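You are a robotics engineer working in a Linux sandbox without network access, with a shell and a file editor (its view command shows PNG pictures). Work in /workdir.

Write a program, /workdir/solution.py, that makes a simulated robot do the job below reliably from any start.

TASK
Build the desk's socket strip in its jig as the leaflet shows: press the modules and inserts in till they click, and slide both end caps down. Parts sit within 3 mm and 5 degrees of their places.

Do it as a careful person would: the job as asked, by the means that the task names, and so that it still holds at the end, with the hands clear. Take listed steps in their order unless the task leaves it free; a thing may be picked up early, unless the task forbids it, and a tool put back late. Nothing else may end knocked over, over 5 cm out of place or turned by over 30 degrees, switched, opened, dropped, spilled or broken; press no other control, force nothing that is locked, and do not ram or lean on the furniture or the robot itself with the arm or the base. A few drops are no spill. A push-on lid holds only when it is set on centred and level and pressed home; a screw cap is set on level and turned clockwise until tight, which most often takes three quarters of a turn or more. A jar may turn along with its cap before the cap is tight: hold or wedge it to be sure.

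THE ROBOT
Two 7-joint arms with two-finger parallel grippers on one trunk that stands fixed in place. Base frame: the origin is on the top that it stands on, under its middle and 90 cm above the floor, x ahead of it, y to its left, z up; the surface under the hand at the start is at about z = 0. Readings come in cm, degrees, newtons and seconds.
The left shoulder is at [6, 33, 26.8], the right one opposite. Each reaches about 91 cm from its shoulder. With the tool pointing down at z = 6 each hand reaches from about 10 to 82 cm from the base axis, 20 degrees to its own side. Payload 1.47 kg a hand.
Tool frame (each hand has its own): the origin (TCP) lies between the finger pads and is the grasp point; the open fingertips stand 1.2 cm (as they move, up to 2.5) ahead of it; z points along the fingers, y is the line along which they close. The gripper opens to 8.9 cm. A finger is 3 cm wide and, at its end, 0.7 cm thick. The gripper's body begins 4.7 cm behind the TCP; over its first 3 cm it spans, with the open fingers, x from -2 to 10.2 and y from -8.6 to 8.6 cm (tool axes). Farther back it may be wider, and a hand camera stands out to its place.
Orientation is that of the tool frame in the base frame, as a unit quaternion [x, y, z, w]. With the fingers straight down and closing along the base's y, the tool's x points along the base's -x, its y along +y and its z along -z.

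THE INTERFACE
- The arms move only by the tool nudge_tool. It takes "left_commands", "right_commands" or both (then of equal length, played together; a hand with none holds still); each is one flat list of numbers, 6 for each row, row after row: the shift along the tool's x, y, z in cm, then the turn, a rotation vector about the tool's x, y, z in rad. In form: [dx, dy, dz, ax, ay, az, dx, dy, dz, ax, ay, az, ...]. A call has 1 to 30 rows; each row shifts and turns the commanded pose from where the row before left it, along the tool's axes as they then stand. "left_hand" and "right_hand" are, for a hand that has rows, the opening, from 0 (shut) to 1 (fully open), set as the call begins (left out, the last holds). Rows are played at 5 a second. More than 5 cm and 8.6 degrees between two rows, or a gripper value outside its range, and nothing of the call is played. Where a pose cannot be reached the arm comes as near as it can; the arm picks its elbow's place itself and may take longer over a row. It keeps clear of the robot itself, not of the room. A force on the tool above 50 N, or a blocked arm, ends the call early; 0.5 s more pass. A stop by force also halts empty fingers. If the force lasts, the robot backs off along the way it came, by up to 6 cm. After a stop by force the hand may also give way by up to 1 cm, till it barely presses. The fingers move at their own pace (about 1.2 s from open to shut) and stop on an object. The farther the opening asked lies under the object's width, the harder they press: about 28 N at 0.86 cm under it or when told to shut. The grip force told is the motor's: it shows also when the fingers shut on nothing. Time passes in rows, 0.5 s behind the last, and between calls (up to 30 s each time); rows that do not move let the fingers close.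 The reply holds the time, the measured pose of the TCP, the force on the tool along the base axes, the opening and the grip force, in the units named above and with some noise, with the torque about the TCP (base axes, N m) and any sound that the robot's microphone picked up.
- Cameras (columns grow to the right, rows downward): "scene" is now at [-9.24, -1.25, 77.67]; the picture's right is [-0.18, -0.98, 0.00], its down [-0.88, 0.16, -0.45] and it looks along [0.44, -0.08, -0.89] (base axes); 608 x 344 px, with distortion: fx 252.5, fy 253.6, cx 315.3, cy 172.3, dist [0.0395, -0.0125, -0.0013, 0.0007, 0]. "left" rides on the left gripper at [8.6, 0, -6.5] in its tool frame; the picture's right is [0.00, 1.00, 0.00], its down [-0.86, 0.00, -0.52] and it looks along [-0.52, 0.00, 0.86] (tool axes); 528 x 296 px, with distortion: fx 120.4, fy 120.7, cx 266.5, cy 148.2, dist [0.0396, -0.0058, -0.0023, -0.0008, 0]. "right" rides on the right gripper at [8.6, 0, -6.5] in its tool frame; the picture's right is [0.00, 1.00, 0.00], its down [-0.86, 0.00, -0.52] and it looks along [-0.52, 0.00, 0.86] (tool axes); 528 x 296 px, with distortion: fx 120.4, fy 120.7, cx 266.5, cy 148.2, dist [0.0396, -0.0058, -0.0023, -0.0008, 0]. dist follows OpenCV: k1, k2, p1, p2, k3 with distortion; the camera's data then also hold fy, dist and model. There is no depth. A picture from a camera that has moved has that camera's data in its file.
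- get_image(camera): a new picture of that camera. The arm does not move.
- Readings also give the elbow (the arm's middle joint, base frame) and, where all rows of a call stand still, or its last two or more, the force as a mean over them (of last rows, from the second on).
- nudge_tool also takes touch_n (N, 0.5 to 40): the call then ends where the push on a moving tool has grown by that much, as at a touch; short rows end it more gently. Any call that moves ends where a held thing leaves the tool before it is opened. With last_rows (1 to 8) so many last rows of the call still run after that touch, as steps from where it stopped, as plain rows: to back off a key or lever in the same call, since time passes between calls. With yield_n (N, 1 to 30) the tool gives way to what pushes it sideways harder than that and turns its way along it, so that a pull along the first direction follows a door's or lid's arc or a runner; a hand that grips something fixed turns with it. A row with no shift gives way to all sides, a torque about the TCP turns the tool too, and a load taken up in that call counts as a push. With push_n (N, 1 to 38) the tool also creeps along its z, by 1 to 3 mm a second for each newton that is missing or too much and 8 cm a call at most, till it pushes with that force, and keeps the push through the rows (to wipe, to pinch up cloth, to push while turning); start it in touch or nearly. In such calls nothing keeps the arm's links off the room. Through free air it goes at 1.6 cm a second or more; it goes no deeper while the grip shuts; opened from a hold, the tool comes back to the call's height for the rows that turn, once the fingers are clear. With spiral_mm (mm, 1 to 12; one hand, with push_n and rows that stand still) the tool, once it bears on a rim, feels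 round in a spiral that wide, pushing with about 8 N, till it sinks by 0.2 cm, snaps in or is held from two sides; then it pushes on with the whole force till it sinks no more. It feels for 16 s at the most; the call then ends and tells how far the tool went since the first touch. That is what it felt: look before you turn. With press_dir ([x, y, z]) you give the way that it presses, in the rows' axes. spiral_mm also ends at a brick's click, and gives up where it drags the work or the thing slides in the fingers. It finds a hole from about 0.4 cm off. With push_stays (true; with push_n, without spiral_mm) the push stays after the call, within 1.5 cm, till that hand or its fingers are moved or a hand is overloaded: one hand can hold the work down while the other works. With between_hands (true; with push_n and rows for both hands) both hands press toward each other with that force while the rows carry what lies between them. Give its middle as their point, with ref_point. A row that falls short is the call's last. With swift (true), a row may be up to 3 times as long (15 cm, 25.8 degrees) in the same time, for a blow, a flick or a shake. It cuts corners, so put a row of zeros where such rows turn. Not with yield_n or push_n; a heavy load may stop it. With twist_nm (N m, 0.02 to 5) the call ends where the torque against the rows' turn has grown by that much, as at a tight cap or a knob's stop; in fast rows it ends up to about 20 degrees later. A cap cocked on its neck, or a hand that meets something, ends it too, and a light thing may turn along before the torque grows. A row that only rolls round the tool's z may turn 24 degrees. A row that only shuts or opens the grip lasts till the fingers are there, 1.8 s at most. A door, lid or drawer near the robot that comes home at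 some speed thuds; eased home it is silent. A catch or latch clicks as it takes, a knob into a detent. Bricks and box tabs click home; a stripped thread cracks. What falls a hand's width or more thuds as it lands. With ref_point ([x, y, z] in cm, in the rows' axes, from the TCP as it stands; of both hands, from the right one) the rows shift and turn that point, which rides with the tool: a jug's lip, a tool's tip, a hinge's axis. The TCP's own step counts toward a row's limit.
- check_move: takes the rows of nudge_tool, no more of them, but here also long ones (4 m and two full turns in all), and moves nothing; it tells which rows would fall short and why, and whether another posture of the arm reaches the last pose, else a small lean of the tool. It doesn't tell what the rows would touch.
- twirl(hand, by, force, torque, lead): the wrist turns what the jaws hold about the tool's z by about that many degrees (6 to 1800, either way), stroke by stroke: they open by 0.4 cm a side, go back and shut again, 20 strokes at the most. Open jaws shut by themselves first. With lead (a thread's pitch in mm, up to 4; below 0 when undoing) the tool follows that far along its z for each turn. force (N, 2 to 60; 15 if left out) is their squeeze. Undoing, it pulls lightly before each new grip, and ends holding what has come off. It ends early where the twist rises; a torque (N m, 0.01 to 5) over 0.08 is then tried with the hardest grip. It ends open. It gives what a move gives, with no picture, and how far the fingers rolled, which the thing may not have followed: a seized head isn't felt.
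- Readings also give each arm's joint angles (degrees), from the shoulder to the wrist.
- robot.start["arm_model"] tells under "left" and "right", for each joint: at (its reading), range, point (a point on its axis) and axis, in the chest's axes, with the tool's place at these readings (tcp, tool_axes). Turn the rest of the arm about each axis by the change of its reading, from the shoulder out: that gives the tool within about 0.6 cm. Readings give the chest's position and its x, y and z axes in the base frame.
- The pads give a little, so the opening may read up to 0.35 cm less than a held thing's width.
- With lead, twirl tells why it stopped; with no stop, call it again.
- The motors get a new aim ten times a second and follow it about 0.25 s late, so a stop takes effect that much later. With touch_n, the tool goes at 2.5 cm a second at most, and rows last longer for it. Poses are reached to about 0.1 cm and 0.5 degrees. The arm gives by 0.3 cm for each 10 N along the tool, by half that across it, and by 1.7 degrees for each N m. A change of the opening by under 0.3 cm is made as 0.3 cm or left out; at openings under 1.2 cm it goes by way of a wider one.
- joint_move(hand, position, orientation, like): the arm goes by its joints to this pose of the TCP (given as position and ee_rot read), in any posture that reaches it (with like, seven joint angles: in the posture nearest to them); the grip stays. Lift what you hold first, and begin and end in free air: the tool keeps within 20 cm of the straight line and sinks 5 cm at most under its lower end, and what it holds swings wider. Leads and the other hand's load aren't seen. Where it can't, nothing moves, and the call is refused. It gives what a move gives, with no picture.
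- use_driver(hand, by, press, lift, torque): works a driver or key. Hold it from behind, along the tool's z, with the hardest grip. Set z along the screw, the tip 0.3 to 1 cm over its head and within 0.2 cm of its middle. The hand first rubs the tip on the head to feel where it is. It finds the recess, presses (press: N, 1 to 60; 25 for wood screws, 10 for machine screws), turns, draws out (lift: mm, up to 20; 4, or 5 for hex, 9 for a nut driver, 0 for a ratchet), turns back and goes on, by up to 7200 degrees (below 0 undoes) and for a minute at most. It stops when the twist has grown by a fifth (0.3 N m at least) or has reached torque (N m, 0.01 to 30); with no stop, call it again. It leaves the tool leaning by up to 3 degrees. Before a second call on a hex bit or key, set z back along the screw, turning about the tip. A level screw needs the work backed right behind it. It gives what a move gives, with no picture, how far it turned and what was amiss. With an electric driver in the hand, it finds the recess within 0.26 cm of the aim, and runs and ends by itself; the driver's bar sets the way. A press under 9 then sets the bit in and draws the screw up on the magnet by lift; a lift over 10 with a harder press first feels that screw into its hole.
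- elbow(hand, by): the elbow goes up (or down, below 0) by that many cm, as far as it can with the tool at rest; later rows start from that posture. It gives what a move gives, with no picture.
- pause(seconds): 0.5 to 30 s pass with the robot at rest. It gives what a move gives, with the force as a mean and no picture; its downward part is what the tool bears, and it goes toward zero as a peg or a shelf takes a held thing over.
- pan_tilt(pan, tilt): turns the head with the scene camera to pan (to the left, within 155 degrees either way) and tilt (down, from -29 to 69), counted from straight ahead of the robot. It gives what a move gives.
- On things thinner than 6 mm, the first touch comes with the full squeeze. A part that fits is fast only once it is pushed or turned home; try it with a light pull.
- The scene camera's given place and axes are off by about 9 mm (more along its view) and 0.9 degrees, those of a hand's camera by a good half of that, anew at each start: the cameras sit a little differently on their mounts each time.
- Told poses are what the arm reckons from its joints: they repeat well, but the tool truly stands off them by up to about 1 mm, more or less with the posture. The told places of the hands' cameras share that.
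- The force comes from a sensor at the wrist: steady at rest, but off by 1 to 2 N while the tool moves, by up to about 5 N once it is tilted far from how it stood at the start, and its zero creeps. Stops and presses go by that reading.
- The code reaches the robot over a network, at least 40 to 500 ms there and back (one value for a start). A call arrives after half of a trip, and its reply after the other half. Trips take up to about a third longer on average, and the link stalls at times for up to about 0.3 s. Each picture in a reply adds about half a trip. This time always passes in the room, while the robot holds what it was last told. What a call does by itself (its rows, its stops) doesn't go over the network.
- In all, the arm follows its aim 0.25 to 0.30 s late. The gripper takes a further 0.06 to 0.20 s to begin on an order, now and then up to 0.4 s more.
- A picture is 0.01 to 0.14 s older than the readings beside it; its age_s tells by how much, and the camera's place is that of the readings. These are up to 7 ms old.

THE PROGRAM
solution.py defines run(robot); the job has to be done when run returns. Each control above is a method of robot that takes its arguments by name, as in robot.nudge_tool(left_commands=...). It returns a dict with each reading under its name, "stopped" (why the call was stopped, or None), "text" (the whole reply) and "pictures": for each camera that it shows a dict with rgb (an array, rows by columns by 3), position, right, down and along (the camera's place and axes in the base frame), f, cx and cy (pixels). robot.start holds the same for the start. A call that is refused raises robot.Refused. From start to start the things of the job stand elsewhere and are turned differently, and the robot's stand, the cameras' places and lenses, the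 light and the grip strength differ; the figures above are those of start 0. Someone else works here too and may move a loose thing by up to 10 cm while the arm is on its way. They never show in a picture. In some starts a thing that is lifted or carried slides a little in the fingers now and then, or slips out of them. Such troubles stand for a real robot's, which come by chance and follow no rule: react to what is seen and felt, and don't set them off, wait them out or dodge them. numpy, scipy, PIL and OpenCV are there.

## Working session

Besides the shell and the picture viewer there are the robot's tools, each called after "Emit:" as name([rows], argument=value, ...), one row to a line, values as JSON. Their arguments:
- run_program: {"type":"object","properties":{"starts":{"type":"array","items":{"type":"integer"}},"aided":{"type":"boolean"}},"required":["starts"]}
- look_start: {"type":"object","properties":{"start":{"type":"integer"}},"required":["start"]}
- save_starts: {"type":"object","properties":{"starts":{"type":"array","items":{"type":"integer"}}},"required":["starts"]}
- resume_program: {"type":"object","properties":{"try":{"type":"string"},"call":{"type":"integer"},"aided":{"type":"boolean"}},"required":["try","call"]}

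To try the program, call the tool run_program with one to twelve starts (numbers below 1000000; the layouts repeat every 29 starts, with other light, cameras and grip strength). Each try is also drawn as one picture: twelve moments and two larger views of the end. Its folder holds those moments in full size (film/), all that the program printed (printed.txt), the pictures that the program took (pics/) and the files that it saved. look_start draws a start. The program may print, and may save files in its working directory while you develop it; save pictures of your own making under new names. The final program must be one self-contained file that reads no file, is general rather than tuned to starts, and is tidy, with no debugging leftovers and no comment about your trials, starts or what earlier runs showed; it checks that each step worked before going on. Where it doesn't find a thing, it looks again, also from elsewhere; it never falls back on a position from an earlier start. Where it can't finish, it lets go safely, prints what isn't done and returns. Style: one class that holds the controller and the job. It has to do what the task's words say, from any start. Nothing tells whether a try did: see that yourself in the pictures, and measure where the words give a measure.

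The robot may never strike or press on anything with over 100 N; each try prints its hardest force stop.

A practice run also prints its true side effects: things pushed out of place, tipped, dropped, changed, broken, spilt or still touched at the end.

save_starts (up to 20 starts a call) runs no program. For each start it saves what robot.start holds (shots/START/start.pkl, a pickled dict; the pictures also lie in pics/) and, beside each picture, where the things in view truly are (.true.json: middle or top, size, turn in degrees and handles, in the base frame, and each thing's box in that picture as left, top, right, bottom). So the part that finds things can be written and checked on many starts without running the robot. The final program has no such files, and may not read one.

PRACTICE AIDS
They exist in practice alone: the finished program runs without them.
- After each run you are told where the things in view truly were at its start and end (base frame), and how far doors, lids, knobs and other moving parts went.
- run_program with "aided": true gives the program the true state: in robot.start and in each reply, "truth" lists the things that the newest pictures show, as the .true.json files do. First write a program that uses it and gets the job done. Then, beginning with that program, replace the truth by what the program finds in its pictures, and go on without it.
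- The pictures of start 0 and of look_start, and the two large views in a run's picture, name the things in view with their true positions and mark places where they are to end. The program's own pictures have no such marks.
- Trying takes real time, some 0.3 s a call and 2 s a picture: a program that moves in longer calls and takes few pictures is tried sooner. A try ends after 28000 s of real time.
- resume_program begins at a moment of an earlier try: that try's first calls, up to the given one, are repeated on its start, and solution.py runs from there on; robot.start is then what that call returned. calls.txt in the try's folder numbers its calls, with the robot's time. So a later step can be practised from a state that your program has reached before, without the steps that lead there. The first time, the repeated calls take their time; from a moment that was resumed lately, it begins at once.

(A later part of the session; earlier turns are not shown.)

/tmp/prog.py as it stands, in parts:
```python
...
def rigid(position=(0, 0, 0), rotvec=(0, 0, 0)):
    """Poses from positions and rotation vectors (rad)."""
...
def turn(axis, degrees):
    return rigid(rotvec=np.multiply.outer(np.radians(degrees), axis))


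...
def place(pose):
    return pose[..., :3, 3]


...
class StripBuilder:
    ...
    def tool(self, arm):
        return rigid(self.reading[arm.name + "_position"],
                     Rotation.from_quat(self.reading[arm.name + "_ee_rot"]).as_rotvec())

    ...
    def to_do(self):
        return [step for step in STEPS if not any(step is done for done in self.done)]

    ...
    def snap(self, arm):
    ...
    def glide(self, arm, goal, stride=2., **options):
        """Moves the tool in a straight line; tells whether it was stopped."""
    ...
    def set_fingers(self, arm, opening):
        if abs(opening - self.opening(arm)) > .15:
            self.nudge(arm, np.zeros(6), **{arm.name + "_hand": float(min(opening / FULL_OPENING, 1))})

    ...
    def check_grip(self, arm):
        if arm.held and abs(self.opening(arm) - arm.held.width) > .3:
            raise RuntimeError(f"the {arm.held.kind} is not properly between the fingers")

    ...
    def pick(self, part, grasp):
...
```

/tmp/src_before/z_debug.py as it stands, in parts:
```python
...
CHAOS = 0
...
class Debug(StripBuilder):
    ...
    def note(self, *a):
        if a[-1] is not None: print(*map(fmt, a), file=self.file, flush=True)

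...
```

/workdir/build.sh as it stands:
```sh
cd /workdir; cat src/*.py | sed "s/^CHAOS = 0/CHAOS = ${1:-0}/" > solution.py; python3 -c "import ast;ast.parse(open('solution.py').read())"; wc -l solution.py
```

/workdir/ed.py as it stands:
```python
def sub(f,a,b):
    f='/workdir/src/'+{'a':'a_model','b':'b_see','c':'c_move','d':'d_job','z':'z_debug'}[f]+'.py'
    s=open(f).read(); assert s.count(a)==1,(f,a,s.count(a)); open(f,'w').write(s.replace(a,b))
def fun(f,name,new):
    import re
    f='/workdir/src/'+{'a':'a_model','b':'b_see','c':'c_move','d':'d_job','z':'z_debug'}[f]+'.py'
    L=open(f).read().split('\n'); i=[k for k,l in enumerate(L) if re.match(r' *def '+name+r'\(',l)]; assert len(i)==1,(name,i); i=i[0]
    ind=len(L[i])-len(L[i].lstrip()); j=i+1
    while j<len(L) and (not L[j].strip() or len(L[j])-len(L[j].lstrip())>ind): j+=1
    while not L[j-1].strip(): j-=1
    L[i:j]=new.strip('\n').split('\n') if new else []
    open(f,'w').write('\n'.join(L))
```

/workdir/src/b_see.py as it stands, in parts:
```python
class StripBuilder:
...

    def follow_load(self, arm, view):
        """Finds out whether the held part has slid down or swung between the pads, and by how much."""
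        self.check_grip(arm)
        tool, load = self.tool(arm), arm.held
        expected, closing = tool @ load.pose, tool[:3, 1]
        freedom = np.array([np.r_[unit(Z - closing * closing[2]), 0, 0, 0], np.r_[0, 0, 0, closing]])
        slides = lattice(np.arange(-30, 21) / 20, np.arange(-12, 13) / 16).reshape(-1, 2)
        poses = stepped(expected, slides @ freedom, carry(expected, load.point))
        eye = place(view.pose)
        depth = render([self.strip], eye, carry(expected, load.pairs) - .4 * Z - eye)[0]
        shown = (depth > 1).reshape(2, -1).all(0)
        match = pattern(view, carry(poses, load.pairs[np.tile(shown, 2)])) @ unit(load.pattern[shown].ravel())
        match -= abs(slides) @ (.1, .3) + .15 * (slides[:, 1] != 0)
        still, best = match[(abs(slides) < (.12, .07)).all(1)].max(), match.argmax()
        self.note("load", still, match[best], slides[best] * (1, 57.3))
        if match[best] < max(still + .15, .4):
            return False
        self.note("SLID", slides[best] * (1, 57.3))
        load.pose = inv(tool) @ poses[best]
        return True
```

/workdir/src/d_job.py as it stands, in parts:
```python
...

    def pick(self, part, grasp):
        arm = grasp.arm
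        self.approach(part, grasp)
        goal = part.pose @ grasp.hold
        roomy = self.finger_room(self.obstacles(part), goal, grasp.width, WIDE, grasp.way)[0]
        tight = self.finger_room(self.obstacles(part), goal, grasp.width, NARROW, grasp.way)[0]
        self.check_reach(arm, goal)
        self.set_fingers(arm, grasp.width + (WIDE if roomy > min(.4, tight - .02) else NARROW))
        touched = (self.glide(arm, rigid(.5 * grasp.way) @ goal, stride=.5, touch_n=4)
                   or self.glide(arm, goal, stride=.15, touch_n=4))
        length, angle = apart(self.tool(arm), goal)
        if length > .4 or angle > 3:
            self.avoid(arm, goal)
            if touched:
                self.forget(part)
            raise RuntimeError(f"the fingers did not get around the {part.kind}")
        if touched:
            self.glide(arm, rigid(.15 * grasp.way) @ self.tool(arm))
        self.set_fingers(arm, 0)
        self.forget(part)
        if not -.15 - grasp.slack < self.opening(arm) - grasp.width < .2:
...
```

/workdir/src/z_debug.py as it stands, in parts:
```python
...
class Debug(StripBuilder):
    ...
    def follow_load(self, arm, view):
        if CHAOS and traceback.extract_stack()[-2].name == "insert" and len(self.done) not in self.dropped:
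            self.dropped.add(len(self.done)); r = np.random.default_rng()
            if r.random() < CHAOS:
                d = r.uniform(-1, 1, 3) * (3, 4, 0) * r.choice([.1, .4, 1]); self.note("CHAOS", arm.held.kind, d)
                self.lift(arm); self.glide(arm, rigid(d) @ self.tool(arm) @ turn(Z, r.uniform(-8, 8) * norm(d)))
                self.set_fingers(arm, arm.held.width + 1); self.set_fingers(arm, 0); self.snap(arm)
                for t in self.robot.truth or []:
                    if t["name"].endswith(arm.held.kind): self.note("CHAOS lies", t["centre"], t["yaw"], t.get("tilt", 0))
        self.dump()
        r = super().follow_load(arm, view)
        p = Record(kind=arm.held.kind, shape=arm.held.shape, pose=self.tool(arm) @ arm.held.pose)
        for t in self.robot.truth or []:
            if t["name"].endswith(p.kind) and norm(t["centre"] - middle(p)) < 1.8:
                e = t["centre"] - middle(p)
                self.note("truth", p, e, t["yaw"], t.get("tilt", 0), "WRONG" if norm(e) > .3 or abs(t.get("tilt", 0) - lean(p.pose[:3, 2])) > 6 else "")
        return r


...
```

Emit:
run_program(starts=[216,245,207,209,212,214,218,219,222,225,227,208], aided=true)

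```text
start 216: the program ran to its end; ended at 881 s after 437 calls; force stops 0; side effects: none; picture: runs/016_start216/film.png
truly, at the start (base frame, cm): channel end cap middle [14.5, 25.5, 3.1], turned -71.0 degrees; channel end cap middle [19.9, -26.9, 3.1], turned -23.0 degrees; switch module middle [29.5, -17.0, 3.1], turned -90.0 degrees; fuse module middle [33.1, 5.9, 3.1], turned 172.0 degrees; white mains module middle [30.5, 14.0, 2.9], turned 51.0 degrees; white mains module middle [36.7, -5.4, 2.9], turned 39.0 degrees; red mains module middle [40.2, 18.0, 2.9], turned -35.0 degrees; charging module middle [42.0, 10.0, 2.9], turned -166.0 degrees; network module middle [27.6, -24.5, 2.9], turned 38.0 degrees; network insert middle [37.0, 6.3, 2.0], turned 70.0 degrees; network insert middle [35.1, -16.7, 2.0], turned 44.0 degrees; socket strip leaflet middle [57.5, 2.0, 13.3], turned -93.0 degrees; green assembly board middle [28.5, 0.0, 1.1], turned -90.0 degrees; socket strip channel middle [21.5, 0.0, 2.6], turned -90.0 degrees; spray bottle trigger middle [70.2, 28.9, 22.5], turned to -0.0 degrees (shut 0.0, open 20.0); left desk cable flap middle [74.0, -24.8, 0.1], turned to -0.0 degrees (shut 0.0, open 105.0)
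truly, at the end (base frame, cm): channel end cap middle [21.5, 13.8, 3.1], turned 90.0 degrees; channel end cap middle [21.5, -13.8, 3.1], turned -90.0 degrees; switch module middle [21.5, 11.3, 3.5], turned 90.0 degrees; fuse module middle [21.5, 9.0, 3.5], turned -90.0 degrees; white mains module middle [21.5, 5.7, 3.3], turned 90.0 degrees; white mains module middle [21.5, 1.1, 3.3], turned 90.0 degrees; red mains module middle [21.5, -3.3, 3.3], turned -90.0 degrees; charging module middle [21.5, -6.7, 3.3], turned -90.0 degrees; network module middle [21.5, -10.1, 3.3], turned 90.0 degrees; network insert middle [21.5, -11.2, 5.1], turned 90.0 degrees; network insert middle [21.5, -9.0, 5.1], turned 90.0 degrees; sponge middle [38.0, 46.0, 1.6]
truly, parts that move: spray bottle trigger turns from 0 (shut) to 20 (open) degrees: -0 at the start, -0 to -0 on the way, -0 at the end; left desk cable flap turns from 0 (shut) to 105 (open) degrees: -0 at the start, -0 to -0 on the way, -0 at the end
The socket strip is built.
real 996 cpu 26

start 245: the program ran to its end; ended at 755 s after 469 calls; force stops 0; side effects: none; picture: runs/016_start245/film.png
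truly, at the start (base frame, cm): channel end cap middle [14.5, 25.5, 3.1], turned -71.0 degrees; channel end cap middle [19.9, -26.9, 3.1], turned -23.0 degrees; switch module middle [29.5, -17.0, 3.1], turned -90.0 degrees; fuse module middle [33.1, 5.9, 3.1], turned 172.0 degrees; white mains module middle [30.5, 14.0, 2.9], turned 51.0 degrees; white mains module middle [36.7, -5.4, 2.9], turned 39.0 degrees; red mains module middle [40.2, 18.0, 2.9], turned -35.0 degrees; charging module middle [42.0, 10.0, 2.9], turned -166.0 degrees; network module middle [27.6, -24.5, 2.9], turned 38.0 degrees; network insert middle [37.0, 6.3, 2.0], turned 70.0 degrees; network insert middle [35.1, -16.7, 2.0], turned 44.0 degrees; socket strip leaflet middle [57.5, 2.0, 13.3], turned -93.0 degrees; spray bottle trigger middle [70.2, 28.9, 22.5], turned to -0.0 degrees (shut 0.0, open 20.0); spray bottle middle [67.4, 31.2, 13.5], turned 141.0 degrees; green assembly board middle [28.5, 0.0, 1.1], turned -90.0 degrees; socket strip channel middle [21.5, 0.0, 2.6], turned -90.0 degrees
truly, at the end (base frame, cm): channel end cap middle [21.4, 13.8, 3.1], turned 90.0 degrees; channel end cap middle [21.6, -13.8, 3.1], turned -90.0 degrees; switch module middle [21.5, 11.2, 3.5], turned 91.0 degrees; fuse module middle [21.5, 9.0, 3.5], turned -90.0 degrees; white mains module middle [21.5, 5.6, 3.3], turned 90.0 degrees; white mains module middle [21.5, 1.1, 3.3], turned 90.0 degrees; red mains module middle [21.5, -3.4, 3.3], turned -89.0 degrees; charging module middle [21.5, -6.8, 3.3], turned -89.0 degrees; network module middle [21.5, -10.2, 3.3], turned 90.0 degrees; network insert middle [21.5, -11.3, 5.1], turned 90.0 degrees; network insert middle [21.5, -9.1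, 5.1], turned 90.0 degrees; sponge middle [38.0, 46.0, 1.6]
truly, parts that move: spray bottle trigger turns from 0 (shut) to 20 (open) degrees: -0 at the start, -0 to -0 on the way, -0 at the end; left desk cable flap turns from 0 (shut) to 105 (open) degrees: -0 at the start, -0 to -0 on the way, -0 at the end
The socket strip is built.
real 873 cpu 28

start 207: the program ran to its end; ended at 684 s after 419 calls; force stops 0; side effects: none; picture: runs/016_start207/film.png
truly, at the start (base frame, cm): channel end cap middle [23.3, 8.3, 3.1], turned -86.0 degrees; channel end cap middle [22.9, -30.3, 3.1], turned 149.0 degrees; switch module middle [34.4, -23.7, 3.1], turned 165.0 degrees; fuse module middle [30.1, 7.5, 3.1], turned 129.0 degrees; white mains module middle [41.6, 3.5, 2.9], turned 37.0 degrees; white mains module middle [41.6, -27.7, 2.9], turned -7.0 degrees; red mains module middle [44.9, 14.8, 2.9], turned 158.0 degrees; charging module middle [34.7, -4.0, 2.9], turned 157.0 degrees; network module middle [35.6, -38.7, 2.9], turned 82.0 degrees; network insert middle [46.5, -3.2, 2.0], turned -177.0 degrees; network insert middle [27.7, -26.4, 2.0], turned 170.0 degrees; socket strip leaflet middle [62.6, -6.2, 13.3], turned -90.0 degrees; spray bottle trigger middle [69.5, 23.4, 22.5], turned to -0.0 degrees (shut 0.0, open 20.0); spray bottle middle [69.8, 27.1, 13.5], turned 85.0 degrees; green assembly board middle [33.5, -10.0, 1.1], turned -90.0 degrees; socket strip channel middle [26.5, -10.0, 2.6], turned -90.0 degrees
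truly, at the end (base frame, cm): channel end cap middle [26.5, 3.8, 3.1], turned 90.0 degrees; channel end cap middle [26.5, -23.8, 3.1], turned -90.0 degrees; switch module middle [26.5, 1.3, 3.5], turned 90.0 degrees; fuse module middle [26.5, -1.0, 3.5], turned -90.0 degrees; white mains module middle [26.5, -4.3, 3.3], turned 90.0 degrees; white mains module middle [26.5, -8.8, 3.3], turned 90.0 degrees; red mains module middle [26.5, -13.3, 3.3], turned 91.0 degrees; charging module middle [26.5, -16.7, 3.3], turned 90.0 degrees; network module middle [26.5, -20.1, 3.3], turned -90.0 degrees; network insert middle [26.5, -21.2, 5.1], turned -90.0 degrees; network insert middle [26.5, -19.0, 5.1], turned -90.0 degrees
truly, parts that move: spray bottle trigger turns from 0 (shut) to 20 (open) degrees: -0 at the start, -0 to -0 on the way, -0 at the end; left desk cable flap turns from 0 (shut) to 105 (open) degrees: -0 at the start, -0 to -0 on the way, -0 at the end
The socket strip is built.
real 787 cpu 31

start 209: the program ran to its end; ended at 799 s after 481 calls; force stops 0; side effects: none; picture: runs/016_start209/film.png
truly, at the start (base frame, cm): channel end cap middle [19.3, 31.4, 3.1], turned -22.0 degrees; channel end cap middle [41.4, -17.1, 3.1], turned -98.0 degrees; switch module middle [26.7, -7.6, 3.1], turned -153.0 degrees; fuse module middle [35.2, 24.9, 3.1], turned 147.0 degrees; white mains module middle [29.1, 25.7, 2.9], turned 177.0 degrees; white mains module middle [38.3, -0.2, 2.9], turned 115.0 degrees; red mains module middle [31.3, 12.5, 2.9], turned -97.0 degrees; charging module middle [42.2, 28.9, 2.9], turned 148.0 degrees; network module middle [30.7, -20.5, 2.9], turned 126.0 degrees; network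 insert middle [42.0, 21.8, 2.0], turned 179.0 degrees; network insert middle [32.8, 3.8, 2.0], turned -18.0 degrees; spray bottle trigger middle [70.5, 44.5, 22.5], turned to -0.0 degrees (shut 0.0, open 20.0); spray bottle middle [68.0, 47.2, 13.5], turned 132.0 degrees; socket strip leaflet middle [57.8, 16.3, 13.3], turned -96.0 degrees; sponge middle [38.0, 56.0, 1.6]; green assembly board middle [28.5, 10.0, 1.1], turned -90.0 degrees
truly, at the end (base frame, cm): channel end cap middle [21.5, 23.7, 3.1], turned 90.0 degrees; channel end cap middle [21.6, -3.9, 3.1], turned -90.0 degrees; switch module middle [21.5, 21.2, 3.5], turned -89.0 degrees; fuse module middle [21.5, 18.9, 3.5], turned 90.0 degrees; white mains module middle [21.5, 15.6, 3.3], turned -90.0 degrees; white mains module middle [21.5, 11.1, 3.3], turned 90.0 degrees; red mains module middle [21.6, 6.6, 3.3], turned -90.0 degrees; charging module middle [21.6, 3.2, 3.3], turned 90.0 degrees; network module middle [21.6, -0.2, 3.3], turned 90.0 degrees; network insert middle [21.6, -1.3, 5.1], turned -90.0 degrees; network insert middle [21.5, 0.9, 5.1], turned -90.0 degrees; sponge middle [38.0, 56.0, 1.6]
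truly, parts that move: spray bottle trigger turns from 0 (shut) to 20 (open) degrees: -0 at the start, -0 to -0 on the way, -0 at the end; left desk cable flap turns from 0 (shut) to 105 (open) degrees: -0 at the start, -0 to -0 on the way, -0 at the end
The socket strip is built.
real 966 cpu 28

start 212: the program ran to its end; ended at 684 s after 443 calls; force stops 0; side effects: none; picture: runs/016_start212/film.png
truly, at the start (base frame, cm): channel end cap middle [46.5, 25.6, 3.1], turned -163.0 degrees; channel end cap middle [36.0, -29.7, 3.1], turned -57.0 degrees; switch module middle [34.5, -22.0, 3.1], turned -90.0 degrees; fuse module middle [33.3, -0.6, 3.1], turned -9.0 degrees; white mains module middle [36.7, 17.0, 2.9], turned 144.0 degrees; white mains module middle [37.4, -14.0, 2.9], turned -18.0 degrees; red mains module middle [28.7, 14.9, 2.9], turned 49.0 degrees; charging module middle [44.4, -18.2, 2.9], turned -26.0 degrees; network module middle [20.8, -34.4, 2.9], turned 91.0 degrees; network insert middle [40.3, 6.0, 2.0], turned 21.0 degrees; network insert middle [43.9, -23.8, 2.0], turned -15.0 degrees; green assembly board middle [33.5, -5.0, 1.1], turned -90.0 degrees; socket strip channel middle [26.5, -5.0, 2.6], turned -90.0 degrees; socket strip leaflet middle [61.0, 2.4, 13.3], turned -93.0 degrees; spray bottle trigger middle [71.8, 30.8, 22.5], turned to -0.0 degrees (shut 0.0, open 20.0)
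truly, at the end (base frame, cm): channel end cap middle [26.5, 8.8, 3.1], turned 90.0 degrees; channel end cap middle [26.6, -18.8, 3.1], turned -90.0 degrees; switch module middle [26.5, 6.2, 3.5], turned -90.0 degrees; fuse module middle [26.5, 4.0, 3.5], turned 90.0 degrees; white mains module middle [26.5, -3.9, 3.3], turned 90.0 degrees; white mains module middle [26.5, 0.6, 3.3], turned 90.0 degrees; red mains module middle [26.5, -8.4, 3.3], turned 90.0 degrees; charging module middle [26.6, -11.8, 3.3], turned -89.0 degrees; network module middle [26.6, -15.1, 3.3], turned 91.0 degrees; network insert middle [26.6, -16.2, 5.1], turned 91.0 degrees; network insert middle [26.5, -14.0, 5.1], turned 91.0 degrees; sponge middle [43.0, 41.0, 1.6]
truly, parts that move: spray bottle trigger turns from 0 (shut) to 20 (open) degrees: -0 at the start, -0 to -0 on the way, -0 at the end; left desk cable flap turns from 0 (shut) to 105 (open) degrees: -0 at the start, -0 to -0 on the way, -0 at the end
The socket strip is built.
real 834 cpu 27

start 214: the program ran to its end; ended at 732 s after 403 calls; force stops 0; side effects: none; picture: runs/016_start214/film.png
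truly, at the start (base frame, cm): channel end cap middle [17.8, 24.1, 3.1], turned -160.0 degrees; channel end cap middle [16.0, -20.0, 3.1], turned -147.0 degrees; switch module middle [31.9, -17.2, 3.1], turned 36.0 degrees; fuse module middle [39.0, 5.3, 3.1], turned -59.0 degrees; white mains module middle [38.6, 19.6, 2.9], turned 1.0 degrees; white mains module middle [38.2, -9.1, 2.9], turned 161.0 degrees; red mains module middle [26.0, 21.0, 2.9], turned -147.0 degrees; charging module middle [40.9, -1.7, 2.9], turned 106.0 degrees; network module middle [19.1, -27.3, 2.9], turned 65.0 degrees; network insert middle [29.0, 11.5, 2.0], turned 156.0 degrees; network insert middle [41.3, -17.0, 2.0], turned -114.0 degrees; spray bottle trigger middle [62.3, 29.8, 22.5], turned to -0.0 degrees (shut 0.0, open 20.0); socket strip leaflet middle [58.7, 2.7, 13.3], turned -96.0 degrees; green assembly board middle [28.5, 0.0, 1.1], turned -90.0 degrees; socket strip channel middle [21.5, 0.0, 2.6], turned -90.0 degrees; spray bottle middle [62.4, 33.4, 13.5], turned 88.0 degrees
truly, at the end (base frame, cm): channel end cap middle [21.6, 13.8, 3.1], turned 90.0 degrees; channel end cap middle [21.5, -13.8, 3.1], turned -90.0 degrees; switch module middle [21.6, 11.2, 3.5], turned 90.0 degrees; fuse module middle [21.6, 9.0, 3.5], turned -90.0 degrees; white mains module middle [21.6, 5.6, 3.3], turned 90.0 degrees; white mains module middle [21.6, 1.1, 3.3], turned -90.0 degrees; red mains module middle [21.6, -3.4, 3.3], turned -90.0 degrees; charging module middle [21.6, -6.8, 3.3], turned 90.0 degrees; network module middle [21.6, -10.2, 3.3], turned 90.0 degrees; network insert middle [21.6, -11.3, 5.1], turned 90.0 degrees; network insert middle [21.6, -9.1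, 5.1], turned -90.0 degrees; sponge middle [38.0, 46.0, 1.6]
truly, parts that move: spray bottle trigger turns from 0 (shut) to 20 (open) degrees: -0 at the start, -0 to -0 on the way, -0 at the end; left desk cable flap turns from 0 (shut) to 105 (open) degrees: -0 at the start, -0 to -0 on the way, -0 at the end
The socket strip is built.
real 802 cpu 23

start 218: the program ran to its end; ended at 639 s after 403 calls; force stops 0; side effects: none; picture: runs/016_start218/film.png
truly, at the start (base frame, cm): channel end cap middle [27.1, 8.9, 3.1], turned -10.0 degrees; channel end cap middle [22.1, -31.4, 3.1], turned 151.0 degrees; switch module middle [45.3, -28.0, 3.1], turned 9.0 degrees; fuse module middle [39.6, -9.2, 3.1], turned 15.0 degrees; white mains module middle [46.7, 0.0, 2.9], turned -178.0 degrees; white mains module middle [35.3, -23.6, 2.9], turned -73.0 degrees; red mains module middle [35.1, 8.5, 2.9], turned 11.0 degrees; charging module middle [44.7, 9.4, 2.9], turned -170.0 degrees; network module middle [46.8, -37.3, 2.9], turned -164.0 degrees; network insert middle [35.0, 1.6, 2.0], turned 76.0 degrees; network insert middle [46.0, -19.4, 2.0], turned -171.0 degrees; spray bottle trigger middle [66.8, 25.1, 22.5], turned to -0.0 degrees (shut 0.0, open 20.0); socket strip channel middle [26.5, -10.0, 2.6], turned -90.0 degrees; green assembly board middle [33.5, -10.0, 1.1], turned -90.0 degrees; socket strip leaflet middle [62.5, -8.1, 13.3], turned -88.0 degrees; spray bottle middle [66.4, 28.8, 13.5], turned 96.0 degrees
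truly, at the end (base frame, cm): channel end cap middle [26.4, 3.8, 3.1], turned 90.0 degrees; channel end cap middle [26.6, -23.8, 3.1], turned -90.0 degrees; switch module middle [26.5, 1.2, 3.5], turned -90.0 degrees; fuse module middle [26.5, -1.0, 3.5], turned -89.0 degrees; white mains module middle [26.5, -4.4, 3.3], turned 90.0 degrees; white mains module middle [26.5, -8.9, 3.3], turned -89.0 degrees; red mains module middle [26.5, -13.4, 3.3], turned -89.0 degrees; charging module middle [26.5, -16.8, 3.3], turned 91.0 degrees; network module middle [26.6, -20.2, 3.3], turned -89.0 degrees; network insert middle [26.6, -21.3, 5.1], turned 91.0 degrees; network insert middle [26.5, -19.1, 5.1], turned -89.0 degrees
truly, parts that move: spray bottle trigger turns from 0 (shut) to 20 (open) degrees: -0 at the start, -0 to -0 on the way, -0 at the end; left desk cable flap turns from 0 (shut) to 105 (open) degrees: -0 at the start, -0 to -0 on the way, -0 at the end
The socket strip is built.
real 733 cpu 25

start 219: the program ran to its end; ended at 614 s after 429 calls; force stops 0; side effects: none; picture: runs/016_start219/film.png
truly, at the start (base frame, cm): channel end cap middle [14.3, -10.9, 2.3], turned 38.0 degrees; channel end cap middle [22.7, -32.2, 3.1], turned -123.0 degrees; switch module middle [37.3, -27.2, 3.1], turned -55.0 degrees; fuse module middle [40.1, -9.3, 3.1], turned -111.0 degrees; white mains module middle [44.3, 4.0, 2.9], turned 83.0 degrees; white mains module middle [35.3, -19.3, 2.9], turned 2.0 degrees; red mains module middle [39.2, 14.1, 2.9], turned 17.0 degrees; charging module middle [47.4, -10.0, 2.9], turned 23.0 degrees; network module middle [22.6, -42.1, 2.7], turned -180.0 degrees; network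 insert middle [39.1, 8.5, 2.0], turned -101.0 degrees; network insert middle [48.4, -16.0, 1.2], turned 6.0 degrees; socket strip leaflet middle [62.2, -9.5, 13.3], turned -90.0 degrees; spray bottle trigger middle [71.1, 16.9, 22.5], turned to -0.0 degrees (shut 0.0, open 20.0); green assembly board middle [33.5, -10.0, 1.1], turned -90.0 degrees; socket strip channel middle [26.5, -10.0, 2.6], turned -90.0 degrees; spray bottle middle [69.9, 20.4, 13.5], turned 109.0 degrees
truly, at the end (base frame, cm): channel end cap middle [26.5, 3.8, 3.1], turned 90.0 degrees; channel end cap middle [26.5, -23.8, 3.1], turned -89.0 degrees; switch module middle [26.6, 1.3, 3.5], turned -90.0 degrees; fuse module middle [26.6, -1.0, 3.5], turned -90.0 degrees; white mains module middle [26.6, -8.8, 3.3], turned 90.0 degrees; white mains module middle [26.6, -4.3, 3.3], turned -90.0 degrees; red mains module middle [26.6, -13.3, 3.3], turned 90.0 degrees; charging module middle [26.6, -16.7, 3.3], turned 90.0 degrees; network module middle [26.6, -20.1, 3.3], turned -90.0 degrees; network insert middle [26.6, -21.2, 5.1], turned -90.0 degrees; network insert middle [26.6, -19.0, 5.1], turned 90.0 degrees
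truly, parts that move: spray bottle trigger turns from 0 (shut) to 20 (open) degrees: -0 at the start, -0 to -0 on the way, -0 at the end; left desk cable flap turns from 0 (shut) to 105 (open) degrees: -0 at the start, -0 to -0 on the way, -0 at the end
The socket strip is built.
real 726 cpu 26

start 222: the program ran to its end; ended at 884 s after 568 calls; force stops 0; side effects: none; picture: runs/016_start222/film.png
truly, at the start (base frame, cm): channel end cap middle [21.6, 25.4, 3.1], turned 37.0 degrees; channel end cap middle [17.3, -29.0, 3.1], turned 20.0 degrees; switch module middle [28.6, -9.5, 3.1], turned -17.0 degrees; fuse module middle [31.4, 6.7, 3.1], turned -124.0 degrees; white mains module middle [31.3, 13.9, 2.9], turned -38.0 degrees; white mains module middle [24.3, -18.4, 2.9], turned 80.0 degrees; red mains module middle [36.9, 24.5, 2.9], turned -5.0 degrees; charging module middle [44.6, 24.1, 1.1], turned 180.0 degrees; network module middle [34.7, -24.6, 2.9], turned 139.0 degrees; network insert middle [45.3, 7.4, 0.9], turned -101.0 degrees; network insert middle [41.8, -12.1, 2.0], turned 140.0 degrees; spray bottle trigger middle [61.0, 32.5, 22.5], turned to -0.0 degrees (shut 0.0, open 20.0); spray bottle middle [60.9, 36.1, 13.5], turned 91.0 degrees; socket strip leaflet middle [58.4, 0.8, 13.3], turned -92.0 degrees; green assembly board middle [28.5, 0.0, 1.1], turned -90.0 degrees; sponge middle [38.0, 46.0, 1.6]
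truly, at the end (base frame, cm): channel end cap middle [21.6, 13.8, 3.1], turned 90.0 degrees; channel end cap middle [21.5, -13.8, 3.1], turned -90.0 degrees; switch module middle [21.5, 11.2, 3.5], turned 90.0 degrees; fuse module middle [21.5, 9.0, 3.5], turned -90.0 degrees; white mains module middle [21.5, 5.6, 3.3], turned -90.0 degrees; white mains module middle [21.5, 1.1, 3.3], turned 90.0 degrees; red mains module middle [21.5, -3.4, 3.3], turned -90.0 degrees; charging module middle [21.5, -6.8, 3.3], turned -90.0 degrees; network module middle [21.5, -10.1, 3.3], turned 90.0 degrees; network insert middle [21.5, -11.2, 5.1], turned -89.0 degrees; network insert middle [21.5, -9.0, 5.1], turned 89.0 degrees; sponge middle [38.0, 46.0, 1.6]
truly, parts that move: spray bottle trigger turns from 0 (shut) to 20 (open) degrees: -0 at the start, -0 to -0 on the way, -0 at the end; left desk cable flap turns from 0 (shut) to 105 (open) degrees: -0 at the start, -0 to -0 on the way, -0 at the end
The socket strip is built.
real 978 cpu 35

start 225: the program ran to its end; ended at 843 s after 490 calls; force stops 0; side effects: none; picture: runs/016_start225/film.png
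truly, at the start (base frame, cm): channel end cap middle [22.5, 22.8, 2.8], turned 178.0 degrees; channel end cap middle [40.6, -39.4, 3.1], turned -167.0 degrees; switch module middle [29.5, -27.0, 3.1], turned -90.0 degrees; fuse module middle [30.9, 0.0, 3.1], turned 8.0 degrees; white mains module middle [38.7, 8.5, 2.9], turned -126.0 degrees; white mains module middle [34.8, -21.5, 2.9], turned -93.0 degrees; red mains module middle [31.5, 14.0, 2.9], turned -90.0 degrees; charging module middle [32.3, -10.8, 2.9], turned -98.0 degrees; network module middle [20.7, -34.6, 2.9], turned 115.0 degrees; network insert middle [25.0, 14.3, 2.0], turned 108.0 degrees; network insert middle [45.0, -26.6, 0.8], turned 160.0 degrees; spray bottle trigger middle [66.6, 18.0, 22.5], turned to -0.0 degrees (shut 0.0, open 20.0); socket strip leaflet middle [58.0, -8.7, 13.3], turned -95.0 degrees; spray bottle middle [64.5, 21.0, 13.5], turned 124.0 degrees; green assembly board middle [28.5, -10.0, 1.1], turned -90.0 degrees; blue microfibre cloth middle [55.9, -60.0, 0.9], its own corners [[62.8, -50.8, 0.3], [61.8, -53.4, 2.5], [61.9, -53.8, 2.8], [62.8, -50.9, 0.1]], 14% lying open
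truly, at the end (base frame, cm): channel end cap middle [21.5, 3.8, 3.1], turned 90.0 degrees; channel end cap middle [21.6, -23.8, 3.1], turned -90.0 degrees; switch module middle [21.6, 1.2, 3.5], turned -90.0 degrees; fuse module middle [21.6, -1.0, 3.5], turned -90.0 degrees; white mains module middle [21.6, -4.4, 3.3], turned -90.0 degrees; white mains module middle [21.6, -8.9, 3.3], turned -90.0 degrees; red mains module middle [21.6, -13.4, 3.3], turned -90.0 degrees; charging module middle [21.6, -16.8, 3.3], turned 90.0 degrees; network module middle [21.6, -20.1, 3.3], turned -90.0 degrees; network insert middle [21.6, -19.0, 5.1], turned -90.0 degrees; network insert middle [21.6, -21.2, 5.1], turned -90.0 degrees; sponge middle [38.0, 36.0, 1.6]
truly, parts that move: spray bottle trigger turns from 0 (shut) to 20 (open) degrees: -0 at the start, -0 to -0 on the way, -0 at the end; left desk cable flap turns from 0 (shut) to 105 (open) degrees: -0 at the start, -0 to -0 on the way, -0 at the end
The socket strip is built.
real 881 cpu 29

start 227: the program ran to its end; ended at 681 s after 464 calls; force stops 0; side effects: none; picture: runs/016_start227/film.png
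truly, at the start (base frame, cm): channel end cap middle [23.7, 33.3, 3.1], turned -59.0 degrees; channel end cap middle [32.9, -27.8, 2.8], turned -146.0 degrees; switch module middle [33.2, -0.5, 3.1], turned -179.0 degrees; fuse module middle [36.7, 13.0, 3.1], turned -20.0 degrees; white mains module middle [38.9, 22.0, 2.9], turned 43.0 degrees; white mains module middle [45.4, 1.7, 2.9], turned 71.0 degrees; red mains module middle [36.5, 29.0, 2.9], turned -90.0 degrees; charging module middle [37.6, 5.9, 2.9], turned 14.0 degrees; network module middle [24.9, -18.2, 2.9], turned 145.0 degrees; network insert middle [45.3, 17.9, 2.0], turned -121.0 degrees; network insert middle [49.9, -9.3, 0.9], turned 89.0 degrees; spray bottle trigger middle [67.6, 32.0, 22.5], turned to -0.0 degrees (shut 0.0, open 20.0); socket strip leaflet middle [61.4, 4.3, 13.3], turned -90.0 degrees; sponge middle [43.0, 51.0, 1.6]; spray bottle middle [67.9, 35.7, 13.5], turned 85.0 degrees; green assembly board middle [33.5, 5.0, 1.1], turned -90.0 degrees
truly, at the end (base frame, cm): channel end cap middle [26.6, 18.8, 3.1], turned 90.0 degrees; channel end cap middle [26.5, -8.8, 3.1], turned -90.0 degrees; switch module middle [26.6, 16.3, 3.5], turned 90.0 degrees; fuse module middle [26.6, 14.0, 3.5], turned 90.0 degrees; white mains module middle [26.6, 10.7, 3.3], turned 90.0 degrees; white mains module middle [26.6, 6.2, 3.3], turned 90.0 degrees; red mains module middle [26.6, 1.7, 3.3], turned -90.0 degrees; charging module middle [26.6, -1.7, 3.3], turned -90.0 degrees; network module middle [26.6, -5.1, 3.3], turned 90.0 degrees; network insert middle [26.6, -4.0, 5.1], turned -90.0 degrees; network insert middle [26.6, -6.2, 5.1], turned -90.0 degrees; sponge middle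 [43.0, 51.0, 1.6]
truly, parts that move: spray bottle trigger turns from 0 (shut) to 20 (open) degrees: -0 at the start, -0 to -0 on the way, -0 at the end; left desk cable flap turns from 0 (shut) to 105 (open) degrees: -0 at the start, -0 to -0 on the way, -0 at the end
The socket strip is built.
real 697 cpu 28

start 208: the program ran to its end; ended at 819 s after 550 calls; force stops 0; side effects: none; picture: runs/016_start208/film.png
truly, at the start (base frame, cm): channel end cap middle [22.4, 18.1, 3.1], turned 151.0 degrees; channel end cap middle [37.6, -32.8, 2.8], turned 165.0 degrees; switch module middle [32.8, -17.4, 3.1], turned -83.0 degrees; fuse module middle [33.5, 4.8, 3.1], turned -80.0 degrees; white mains module middle [39.0, 24.5, 2.9], turned 107.0 degrees; white mains module middle [32.3, -10.3, 2.9], turned 74.0 degrees; red mains module middle [30.0, 15.2, 2.9], turned -132.0 degrees; charging module middle [29.1, 0.3, 2.9], turned 83.0 degrees; network module middle [18.5, -20.8, 2.9], turned 155.0 degrees; network insert middle [41.0, 3.2, 2.0], turned 58.0 degrees; network insert middle [45.6, -12.9, 0.8], turned -176.0 degrees; socket strip leaflet middle [57.0, -4.3, 13.3], turned -92.0 degrees; spray bottle trigger middle [70.4, 36.0, 22.5], turned to -0.0 degrees (shut 0.0, open 20.0); green assembly board middle [28.5, 0.0, 1.1], turned -90.0 degrees; socket strip channel middle [21.5, 0.0, 2.6], turned -90.0 degrees; spray bottle middle [67.5, 38.2, 13.5], turned 144.0 degrees
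truly, at the end (base frame, cm): channel end cap middle [21.5, 13.8, 3.1], turned 90.0 degrees; channel end cap middle [21.4, -13.8, 3.1], turned -90.0 degrees; switch module middle [21.6, 11.2, 3.5], turned 90.0 degrees; fuse module middle [21.5, 9.0, 3.5], turned -90.0 degrees; white mains module middle [21.5, 1.1, 3.3], turned 90.0 degrees; white mains module middle [21.5, 5.6, 3.3], turned 90.0 degrees; red mains module middle [21.5, -3.4, 3.3], turned -90.0 degrees; charging module middle [21.5, -6.8, 3.3], turned 90.0 degrees; network module middle [21.5, -10.2, 3.3], turned 90.0 degrees; network insert middle [21.5, -9.1, 5.1], turned 91.0 degrees; network insert middle [21.5, -11.3, 5.1], turned -90.0 degrees; sponge middle [38.0, 46.0, 1.6]
truly, parts that move: spray bottle trigger turns from 0 (shut) to 20 (open) degrees: -0 at the start, -0 to -0 on the way, -0 at the end; left desk cable flap turns from 0 (shut) to 105 (open) degrees: -0 at the start, -0 to -0 on the way, -0 at the end
The socket strip is built.
real 954 cpu 35
```

```bash
cd /workdir && cp solution.py good/v3_debug.py && for d in runs/016*; do echo "$d snaps $(grep -c 'heard: snap' $d/log.txt) thuds $(grep -c thud $d/log.txt) maxF $(grep -o 'F\[[^]]*\]' $d/log.txt | tr -d 'F[],' | awk '{f=sqrt($1*$1+$2*$2+$3*$3); if(f>m)m=f} END{print m}')"; grep -E "SETBACK|SLID|WRONG" $d/log.txt | sed -E 's/ +/ /g' | cut -c1-130 | uniq -c; done
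```

```text
runs/016_start207 snaps 9 thuds 0 maxF 26.975
      1 SLID [-0.9 0. ]
      1 SLID [-0.25 0. ]
runs/016_start208 snaps 9 thuds 0 maxF 26.9626
      1 SETBACK the fuse module is not properly between the fingers
      1 SLID [-0.5 0. ]
runs/016_start209 snaps 9 thuds 0 maxF 26.9774
      1 SETBACK what the fingers closed on is not as wide as the network module
      1 SETBACK the arm was held up
runs/016_start212 snaps 9 thuds 0 maxF 25.4252
      1 SETBACK the switch module is not properly between the fingers
      1 SLID [-0.65 0. ]
runs/016_start214 snaps 9 thuds 0 maxF 26.2259
      1 SLID [-0.45 -7.16]
      1 SETBACK the arm was held up
runs/016_start216 snaps 9 thuds 0 maxF 26.6417
      1 SETBACK the arm was held up
runs/016_start218 snaps 9 thuds 0 maxF 26.7632
      1 SLID [-0.55 0. ]
      1 SLID [-0.35 0. ]
      1 SETBACK the arm was held up
runs/016_start219 snaps 9 thuds 0 maxF 27.4745
      1 SETBACK the fingers did not get around the white mains module
      1 truth network insert [ 26.6 -19.07 8.45] yaw 90.2 lean 0 [ 0. 0.27 -0.35] 90.00 0 WRONG
      1 truth network insert [ 26.51 -19.23 5.61] yaw 89.6 lean 0 [-0.01 0.23 -0.41] 90.00 0 WRONG
runs/016_start222 snaps 9 thuds 0 maxF 27.0594
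      1 SLID [-0.45 0. ]
      1 SETBACK the arm was held up
runs/016_start225 snaps 9 thuds 0 maxF 27.1347
      1 SETBACK the arm was held up
runs/016_start227 snaps 9 thuds 0 maxF 28.4661
      1 SLID [-0.4 0. ]
runs/016_start245 snaps 9 thuds 0 maxF 26.3198
      3 SETBACK the arm was held up
```

View /workdir/runs/016_start216/film.png

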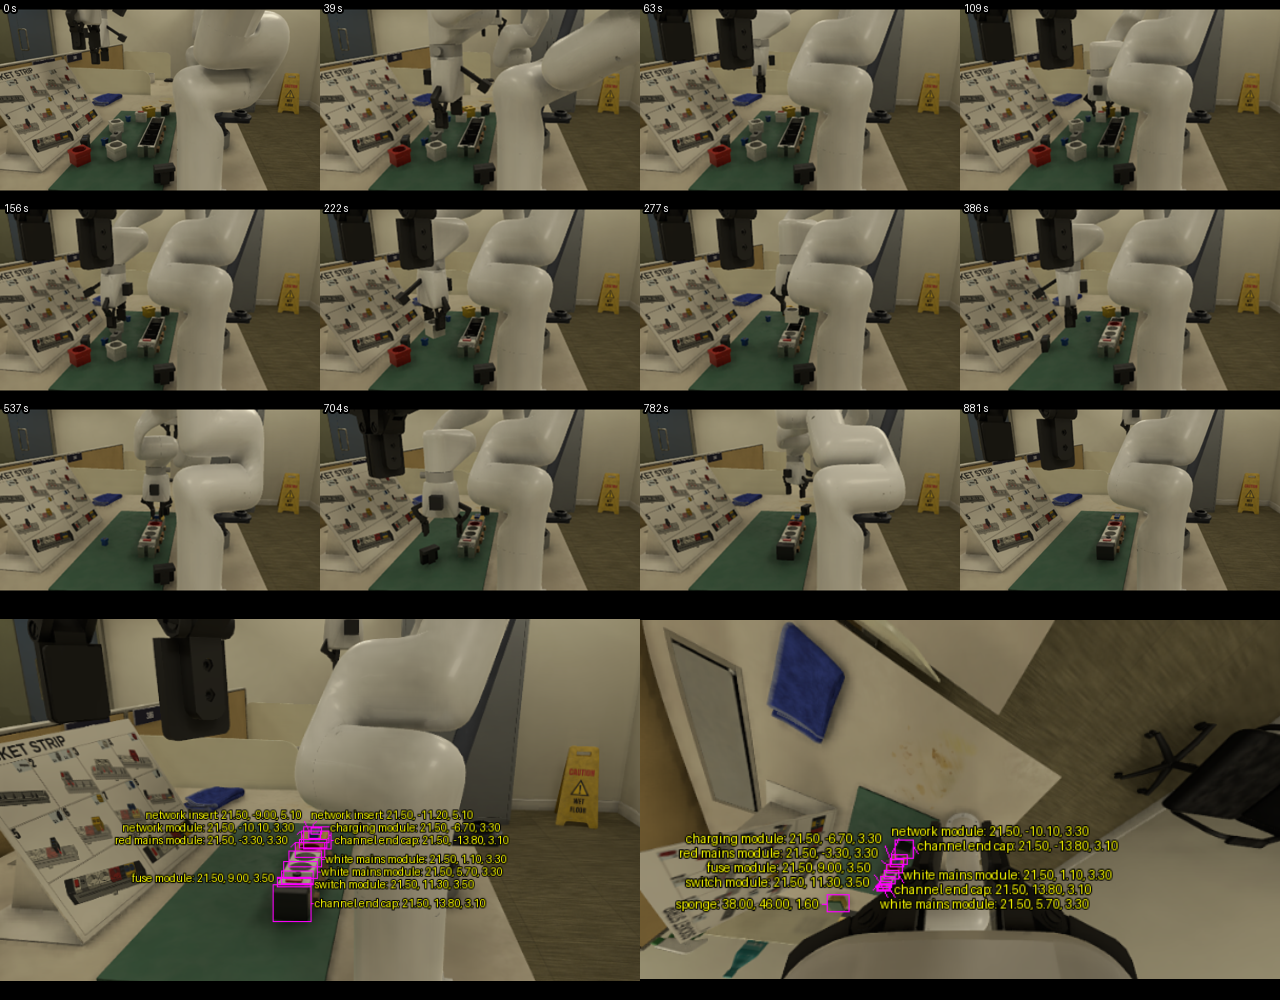

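```bash
cd /workdir && for r in "209 not.as.wide" "219 did.not.get" "208 not.properly" "212 not.properly"; do set -- $r; n=$(grep -n "$2" runs/016_start$1/log.txt | head -1 | cut -d: -f1); sed -n "$((n-12)),$((n+22))p" runs/016_start$1/log.txt | grep -v -E " pic | joint" | cut -c1-190; echo; done
```

```text
part network module [ 30.83 -20.4    2.99] yaw 125.4 lean 0 g/a 3.7 su 0.92 sh 0.82
fit left axis 1 cost 0.1/0.2 tip [ 0.   0.  -1.8] z [ 0.  0. -1.]
  .227 t380.0 nudge l [21.51, 2.91, 10.64] F[-0.2, -0.3, 0.0] w6.27/0.0 {'left_hand': 0.71}  
approach 2 0.86 [-0.1  -0.05 -0.01] 0.40 network module [ 30.73 -20.45   2.98] yaw 125.8 lean 0 g/a 3.7 su 0.92 sh 0.82
  .233 t386.7 nudge l [30.74, -20.35, 5.95] F[-0.2, -0.3, 0.3] w6.27/0.1 {'touch_n': 4}  
  .234 t388.1 nudge l [30.69, -20.48, 5.64] F[-0.1, -0.4, 0.1] w6.27/0.0 {'touch_n': 4}  
  .235 t389.8 nudge l [30.69, -20.47, 5.64] F[-0.3, -0.5, -0.1] w0.0/22.8 {'left_hand': 0.0}  
  .236 t391.8 nudge l [30.68, -20.47, 5.63] F[-0.1, -0.3, 0.3] w5.44/0.1 {'left_hand': 0.62}  
SETBACK what the fingers closed on is not as wide as the network module
  .237 t393.5 nudge l [30.72, -20.5, 14.18] F[-0.3, -0.1, 0.1] w5.44/0.0   
===== network module call 237 cpu 16.11 missing {'network module': 1}
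study [ 30.73 -20.45   2.98]
  .238 t395.3 nudge l [30.72, -20.52, 14.18] F[-0.2, -0.1, 0.0] w8.83/0.0 {'left_hand': 1.0}  
[ 31.19 -14.36   2.97] -0.19 1.99 network module [ 30.73 -14.29   3.06] yaw 127.5 lean 0 g/a 3.6 su 0.96 sh 0.99
part network module [ 30.73 -14.29   3.06] yaw 127.5 lean 0 g/a 3.6 su 0.96 sh 0.99
fit left axis 1 cost 0.3/0.6 tip [ 0.   0.  -1.8] z [ 0.  0. -1.]
  .249 t411.9 nudge l [28.35, -20.09, 13.21] F[0.1, -0.4, 0.0] w6.24/0.1 {'left_hand': 0.71}  

  .97 t144.7 nudge r [26.45, -1.48, 9.73] F[0.3, -0.4, -0.1] w3.15/0.1   
  .98 t145.5 nudge r [26.48, -1.42, 10.68] F[0.1, 0.0, -0.2] w3.15/0.1   
===== white mains module call 98 cpu 10.65 missing {}
part white mains module [ 35.33 -19.3    3.  ] yaw 2.4 lean 0 g/a 3.7 su 0.97 sh 0.98
fit right axis 1 cost 0.3/0.3 tip [ 0.  -0.  -1.8] z [ 0. -0. -1.]
  .99 t147.0 nudge r [26.48, -1.42, 10.67] F[0.2, 0.0, -0.3] w6.24/0.1 {'right_hand': 0.71}  
approach 2 0.98 [0.04 0.17 0.18] 0.70 white mains module [ 35.38 -19.13   3.18] yaw 3.1 lean 0 g/a 3.7 su 0.97 sh 0.98
  .105 t154.0 nudge r [35.37, -19.18, 7.08] F[0.0, 0.3, 0.7] w6.27/0.0 {'touch_n': 4} stopped in row 9 (right hand): the force on the tool changed by as much as was asked; the  
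SETBACK the fingers did not get around the white mains module
  .106 t155.4 nudge r [35.31, -19.14, 14.06] F[0.4, 0.0, -0.5] w6.24/0.0   
===== white mains module call 106 cpu 10.94 missing {'white mains module': 1}
study [ 35.38 -19.13   3.18]
  .107 t157.2 nudge r [35.34, -19.13, 14.06] F[0.2, 0.0, -0.4] w8.85/0.1 {'right_hand': 1.0}  
[ 33.09 -14.48   2.97] -0.14 1.99 white mains module [ 32.85 -14.44   3.02] yaw 3.1 lean 0 g/a 3.7 su 0.97 sh 0.95
part white mains module [ 32.85 -14.44   3.02] yaw 3.1 lean 0 g/a 3.7 su 0.97 sh 0.95
fit right axis 1 cost 0.1/0.3 tip [ 0.   0.  -1.8] z [ 0.  0. -1.]
  .118 t171.1 nudge r [33.54, -17.37, 13.19] F[0.5, 0.0, -0.2] w6.24/0.0 {'right_hand': 0.71}  

fit right axis 1 cost 0.4/0.4 tip [-0.55 -0.   -1.8 ] z [ 0. -0. -1.]
  .71 t112.8 nudge r [21.54, 10.68, 10.64] F[-0.2, -0.3, 0.0] w6.24/0.0 {'right_hand': 0.71}  
approach 2 0.73 [ 0.   -0.03 -0.05] 0.04 fuse module [33.5   4.74  3.09] yaw 100.2 lean 0 g/a 3.5 su 0.89 sh 0.71
  .77 t118.3 nudge r [33.65, 4.1, 5.92] F[-0.2, -0.1, 0.4] w6.24/0.0 {'touch_n': 4}  
  .78 t119.7 nudge r [33.57, 4.24, 5.47] F[-0.2, -0.1, 0.3] w6.24/0.1 {'touch_n': 4}  
  .79 t121.6 nudge r [33.57, 4.26, 5.49] F[0.0, -0.4, 0.5] w4.89/27.1 {'right_hand': 0.0}  
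  .81 t124.8 nudge r [33.56, 4.22, 12.18] F[-0.1, -0.1, 0.5] w3.73/0.6 {'touch_n': 18} stopped in row 4 (right hand): the held thing left the tool; the commanded pose is now the 
SETBACK the fuse module is not properly between the fingers
  .82 t125.6 nudge r [33.54, 4.19, 12.13] F[0.0, -0.3, 0.4] w0.0/22.5 {'right_hand': 0.0}  
  .83 t126.6 nudge r [33.56, 4.18, 14.53] F[-0.4, -0.2, 0.1] w0.0/22.2   
===== fuse module call 83 cpu 9.83 missing {'fuse module': 1}
study [33.54  4.19 12.13]
  .84 t129.1 nudge r [33.56, 4.19, 14.49] F[-0.3, 0.0, 0.1] w8.88/0.0 {'right_hand': 1.0}  
[33.52  2.43  2.97] -0.02 1.58 fuse module [33.4   2.26  1.93] yaw -107.8 lean 88 g/a 3.6 su 0.89 sh 0.73
part fuse module [33.4   2.26  1.93] yaw -107.8 lean 88 g/a 3.6 su 0.89 sh 0.73
move fuse module [33.4   2.26  1.93] yaw -107.8 lean 88 g/a 3.6 su 0.89 sh 0.73 right axis 1 cost 3.4/0.0 tip [ 0.9  0.  -1.6] z [1. 0. 0.] to [37.6  12.53  1.91] up [-1.  0.  0.]
  .95 t143.7 nudge r [34.03, 1.86, 13.23] F[-0.2, -0.2, 0.3] w6.29/0.0 {'right_hand': 0.71}  

  .44 t73.8 nudge r [26.55, -4.28, 10.3] F[0.2, -0.5, -0.1] w6.27/0.1 {'right_hand': 0.71}  
approach 2 0.92 [-0.01 -0.06  0.02] 0.19 switch module [ 34.41 -22.04   3.21] yaw 90.1 lean 0 g/a 3.2 su 0.85 sh 0.89
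  .50 t79.0 nudge r [34.4, -22.04, 6.04] F[0.1, -0.1, 0.2] w6.27/0.1 {'touch_n': 4}  
  .51 t80.5 nudge r [34.42, -22.01, 5.64] F[-0.1, 0.2, 0.1] w6.27/0.0 {'touch_n': 4}  
  .52 t82.2 nudge r [34.42, -22.01, 5.65] F[0.0, 0.1, 0.3] w4.89/27.2 {'right_hand': 0.0}  
  .54 t86.0 nudge r [34.39, -22.01, 12.89] F[0.3, -0.4, -0.6] w4.89/28.2 {'touch_n': 18}  
SETBACK the switch module is not properly between the fingers
  .56 t88.2 nudge r [34.41, -11.16, 13.73] F[0.0, 0.0, 0.0] w0.0/22.3 {'right_hand': 0.0}  
  .57 t89.0 nudge r [34.45, -11.15, 14.44] F[0.0, 0.2, -0.3] w0.0/23.2   
===== switch module call 57 cpu 8.54 missing {'switch module': 1}
study [ 34.41 -11.16  13.73]
  .58 t91.6 nudge r [34.45, -11.15, 14.42] F[0.0, 0.3, -0.3] w8.88/0.1 {'right_hand': 1.0}  
[ 34.94 -18.94   2.97] -0.10 1.37 switch module [ 34.84 -19.     3.17] yaw 89.6 lean 0 g/a 2.9 su 0.86 sh 0.93
part switch module [ 34.84 -19.     3.17] yaw 89.6 lean 0 g/a 2.9 su 0.86 sh 0.93
fit right axis 1 cost 0.2/0.6 tip [ 0.  -0.  -1.8] z [ 0. -0. -1.]
  .69 t104.2 nudge r [33.36, -15.14, 13.21] F[0.2, 0.0, 0.0] w6.27/0.0 {'right_hand': 0.71}  
```

```bash
cd /workdir && python3 - <<'E'
from ed import *
sub('z','''    def follow_load(self, arm, view):
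''','''    def pick(self, part, grasp):
        super().pick(part, grasp); arm = grasp.arm; r = np.random.default_rng()
        if CHAOS and len(self.done) not in self.dropped and r.random() < CHAOS * (1.6 if len(self.done) > 5 else .6):
            self.dropped.add(len(self.done)); self.note("CHAOS lift", arm.held.kind)
            d = (place(self.strip.pose @ self.to_do()[0].poses[0]) - place(self.tool(arm))) * (1, 1, 0) * r.choice([0, 0, .2, .5])
            self.glide(arm, rigid(d) @ self.tool(arm) @ turn(Y, r.uniform(-8, 8)))
            self.set_fingers(arm, arm.held.width + 1); self.set_fingers(arm, 0); self.snap(arm)
            for t in self.robot.truth or []:
                if t["name"].endswith(arm.held.kind): self.note("CHAOS lies", t["centre"], t["yaw"], t.get("tilt", 0))
            self.check_grip(arm)

    def follow_load(self, arm, view):
''')
sub('z','if r.random() < CHAOS:','if r.random() < CHAOS * .6:')
E
bash build.sh 0.4
```

```text
1697 solution.py
```

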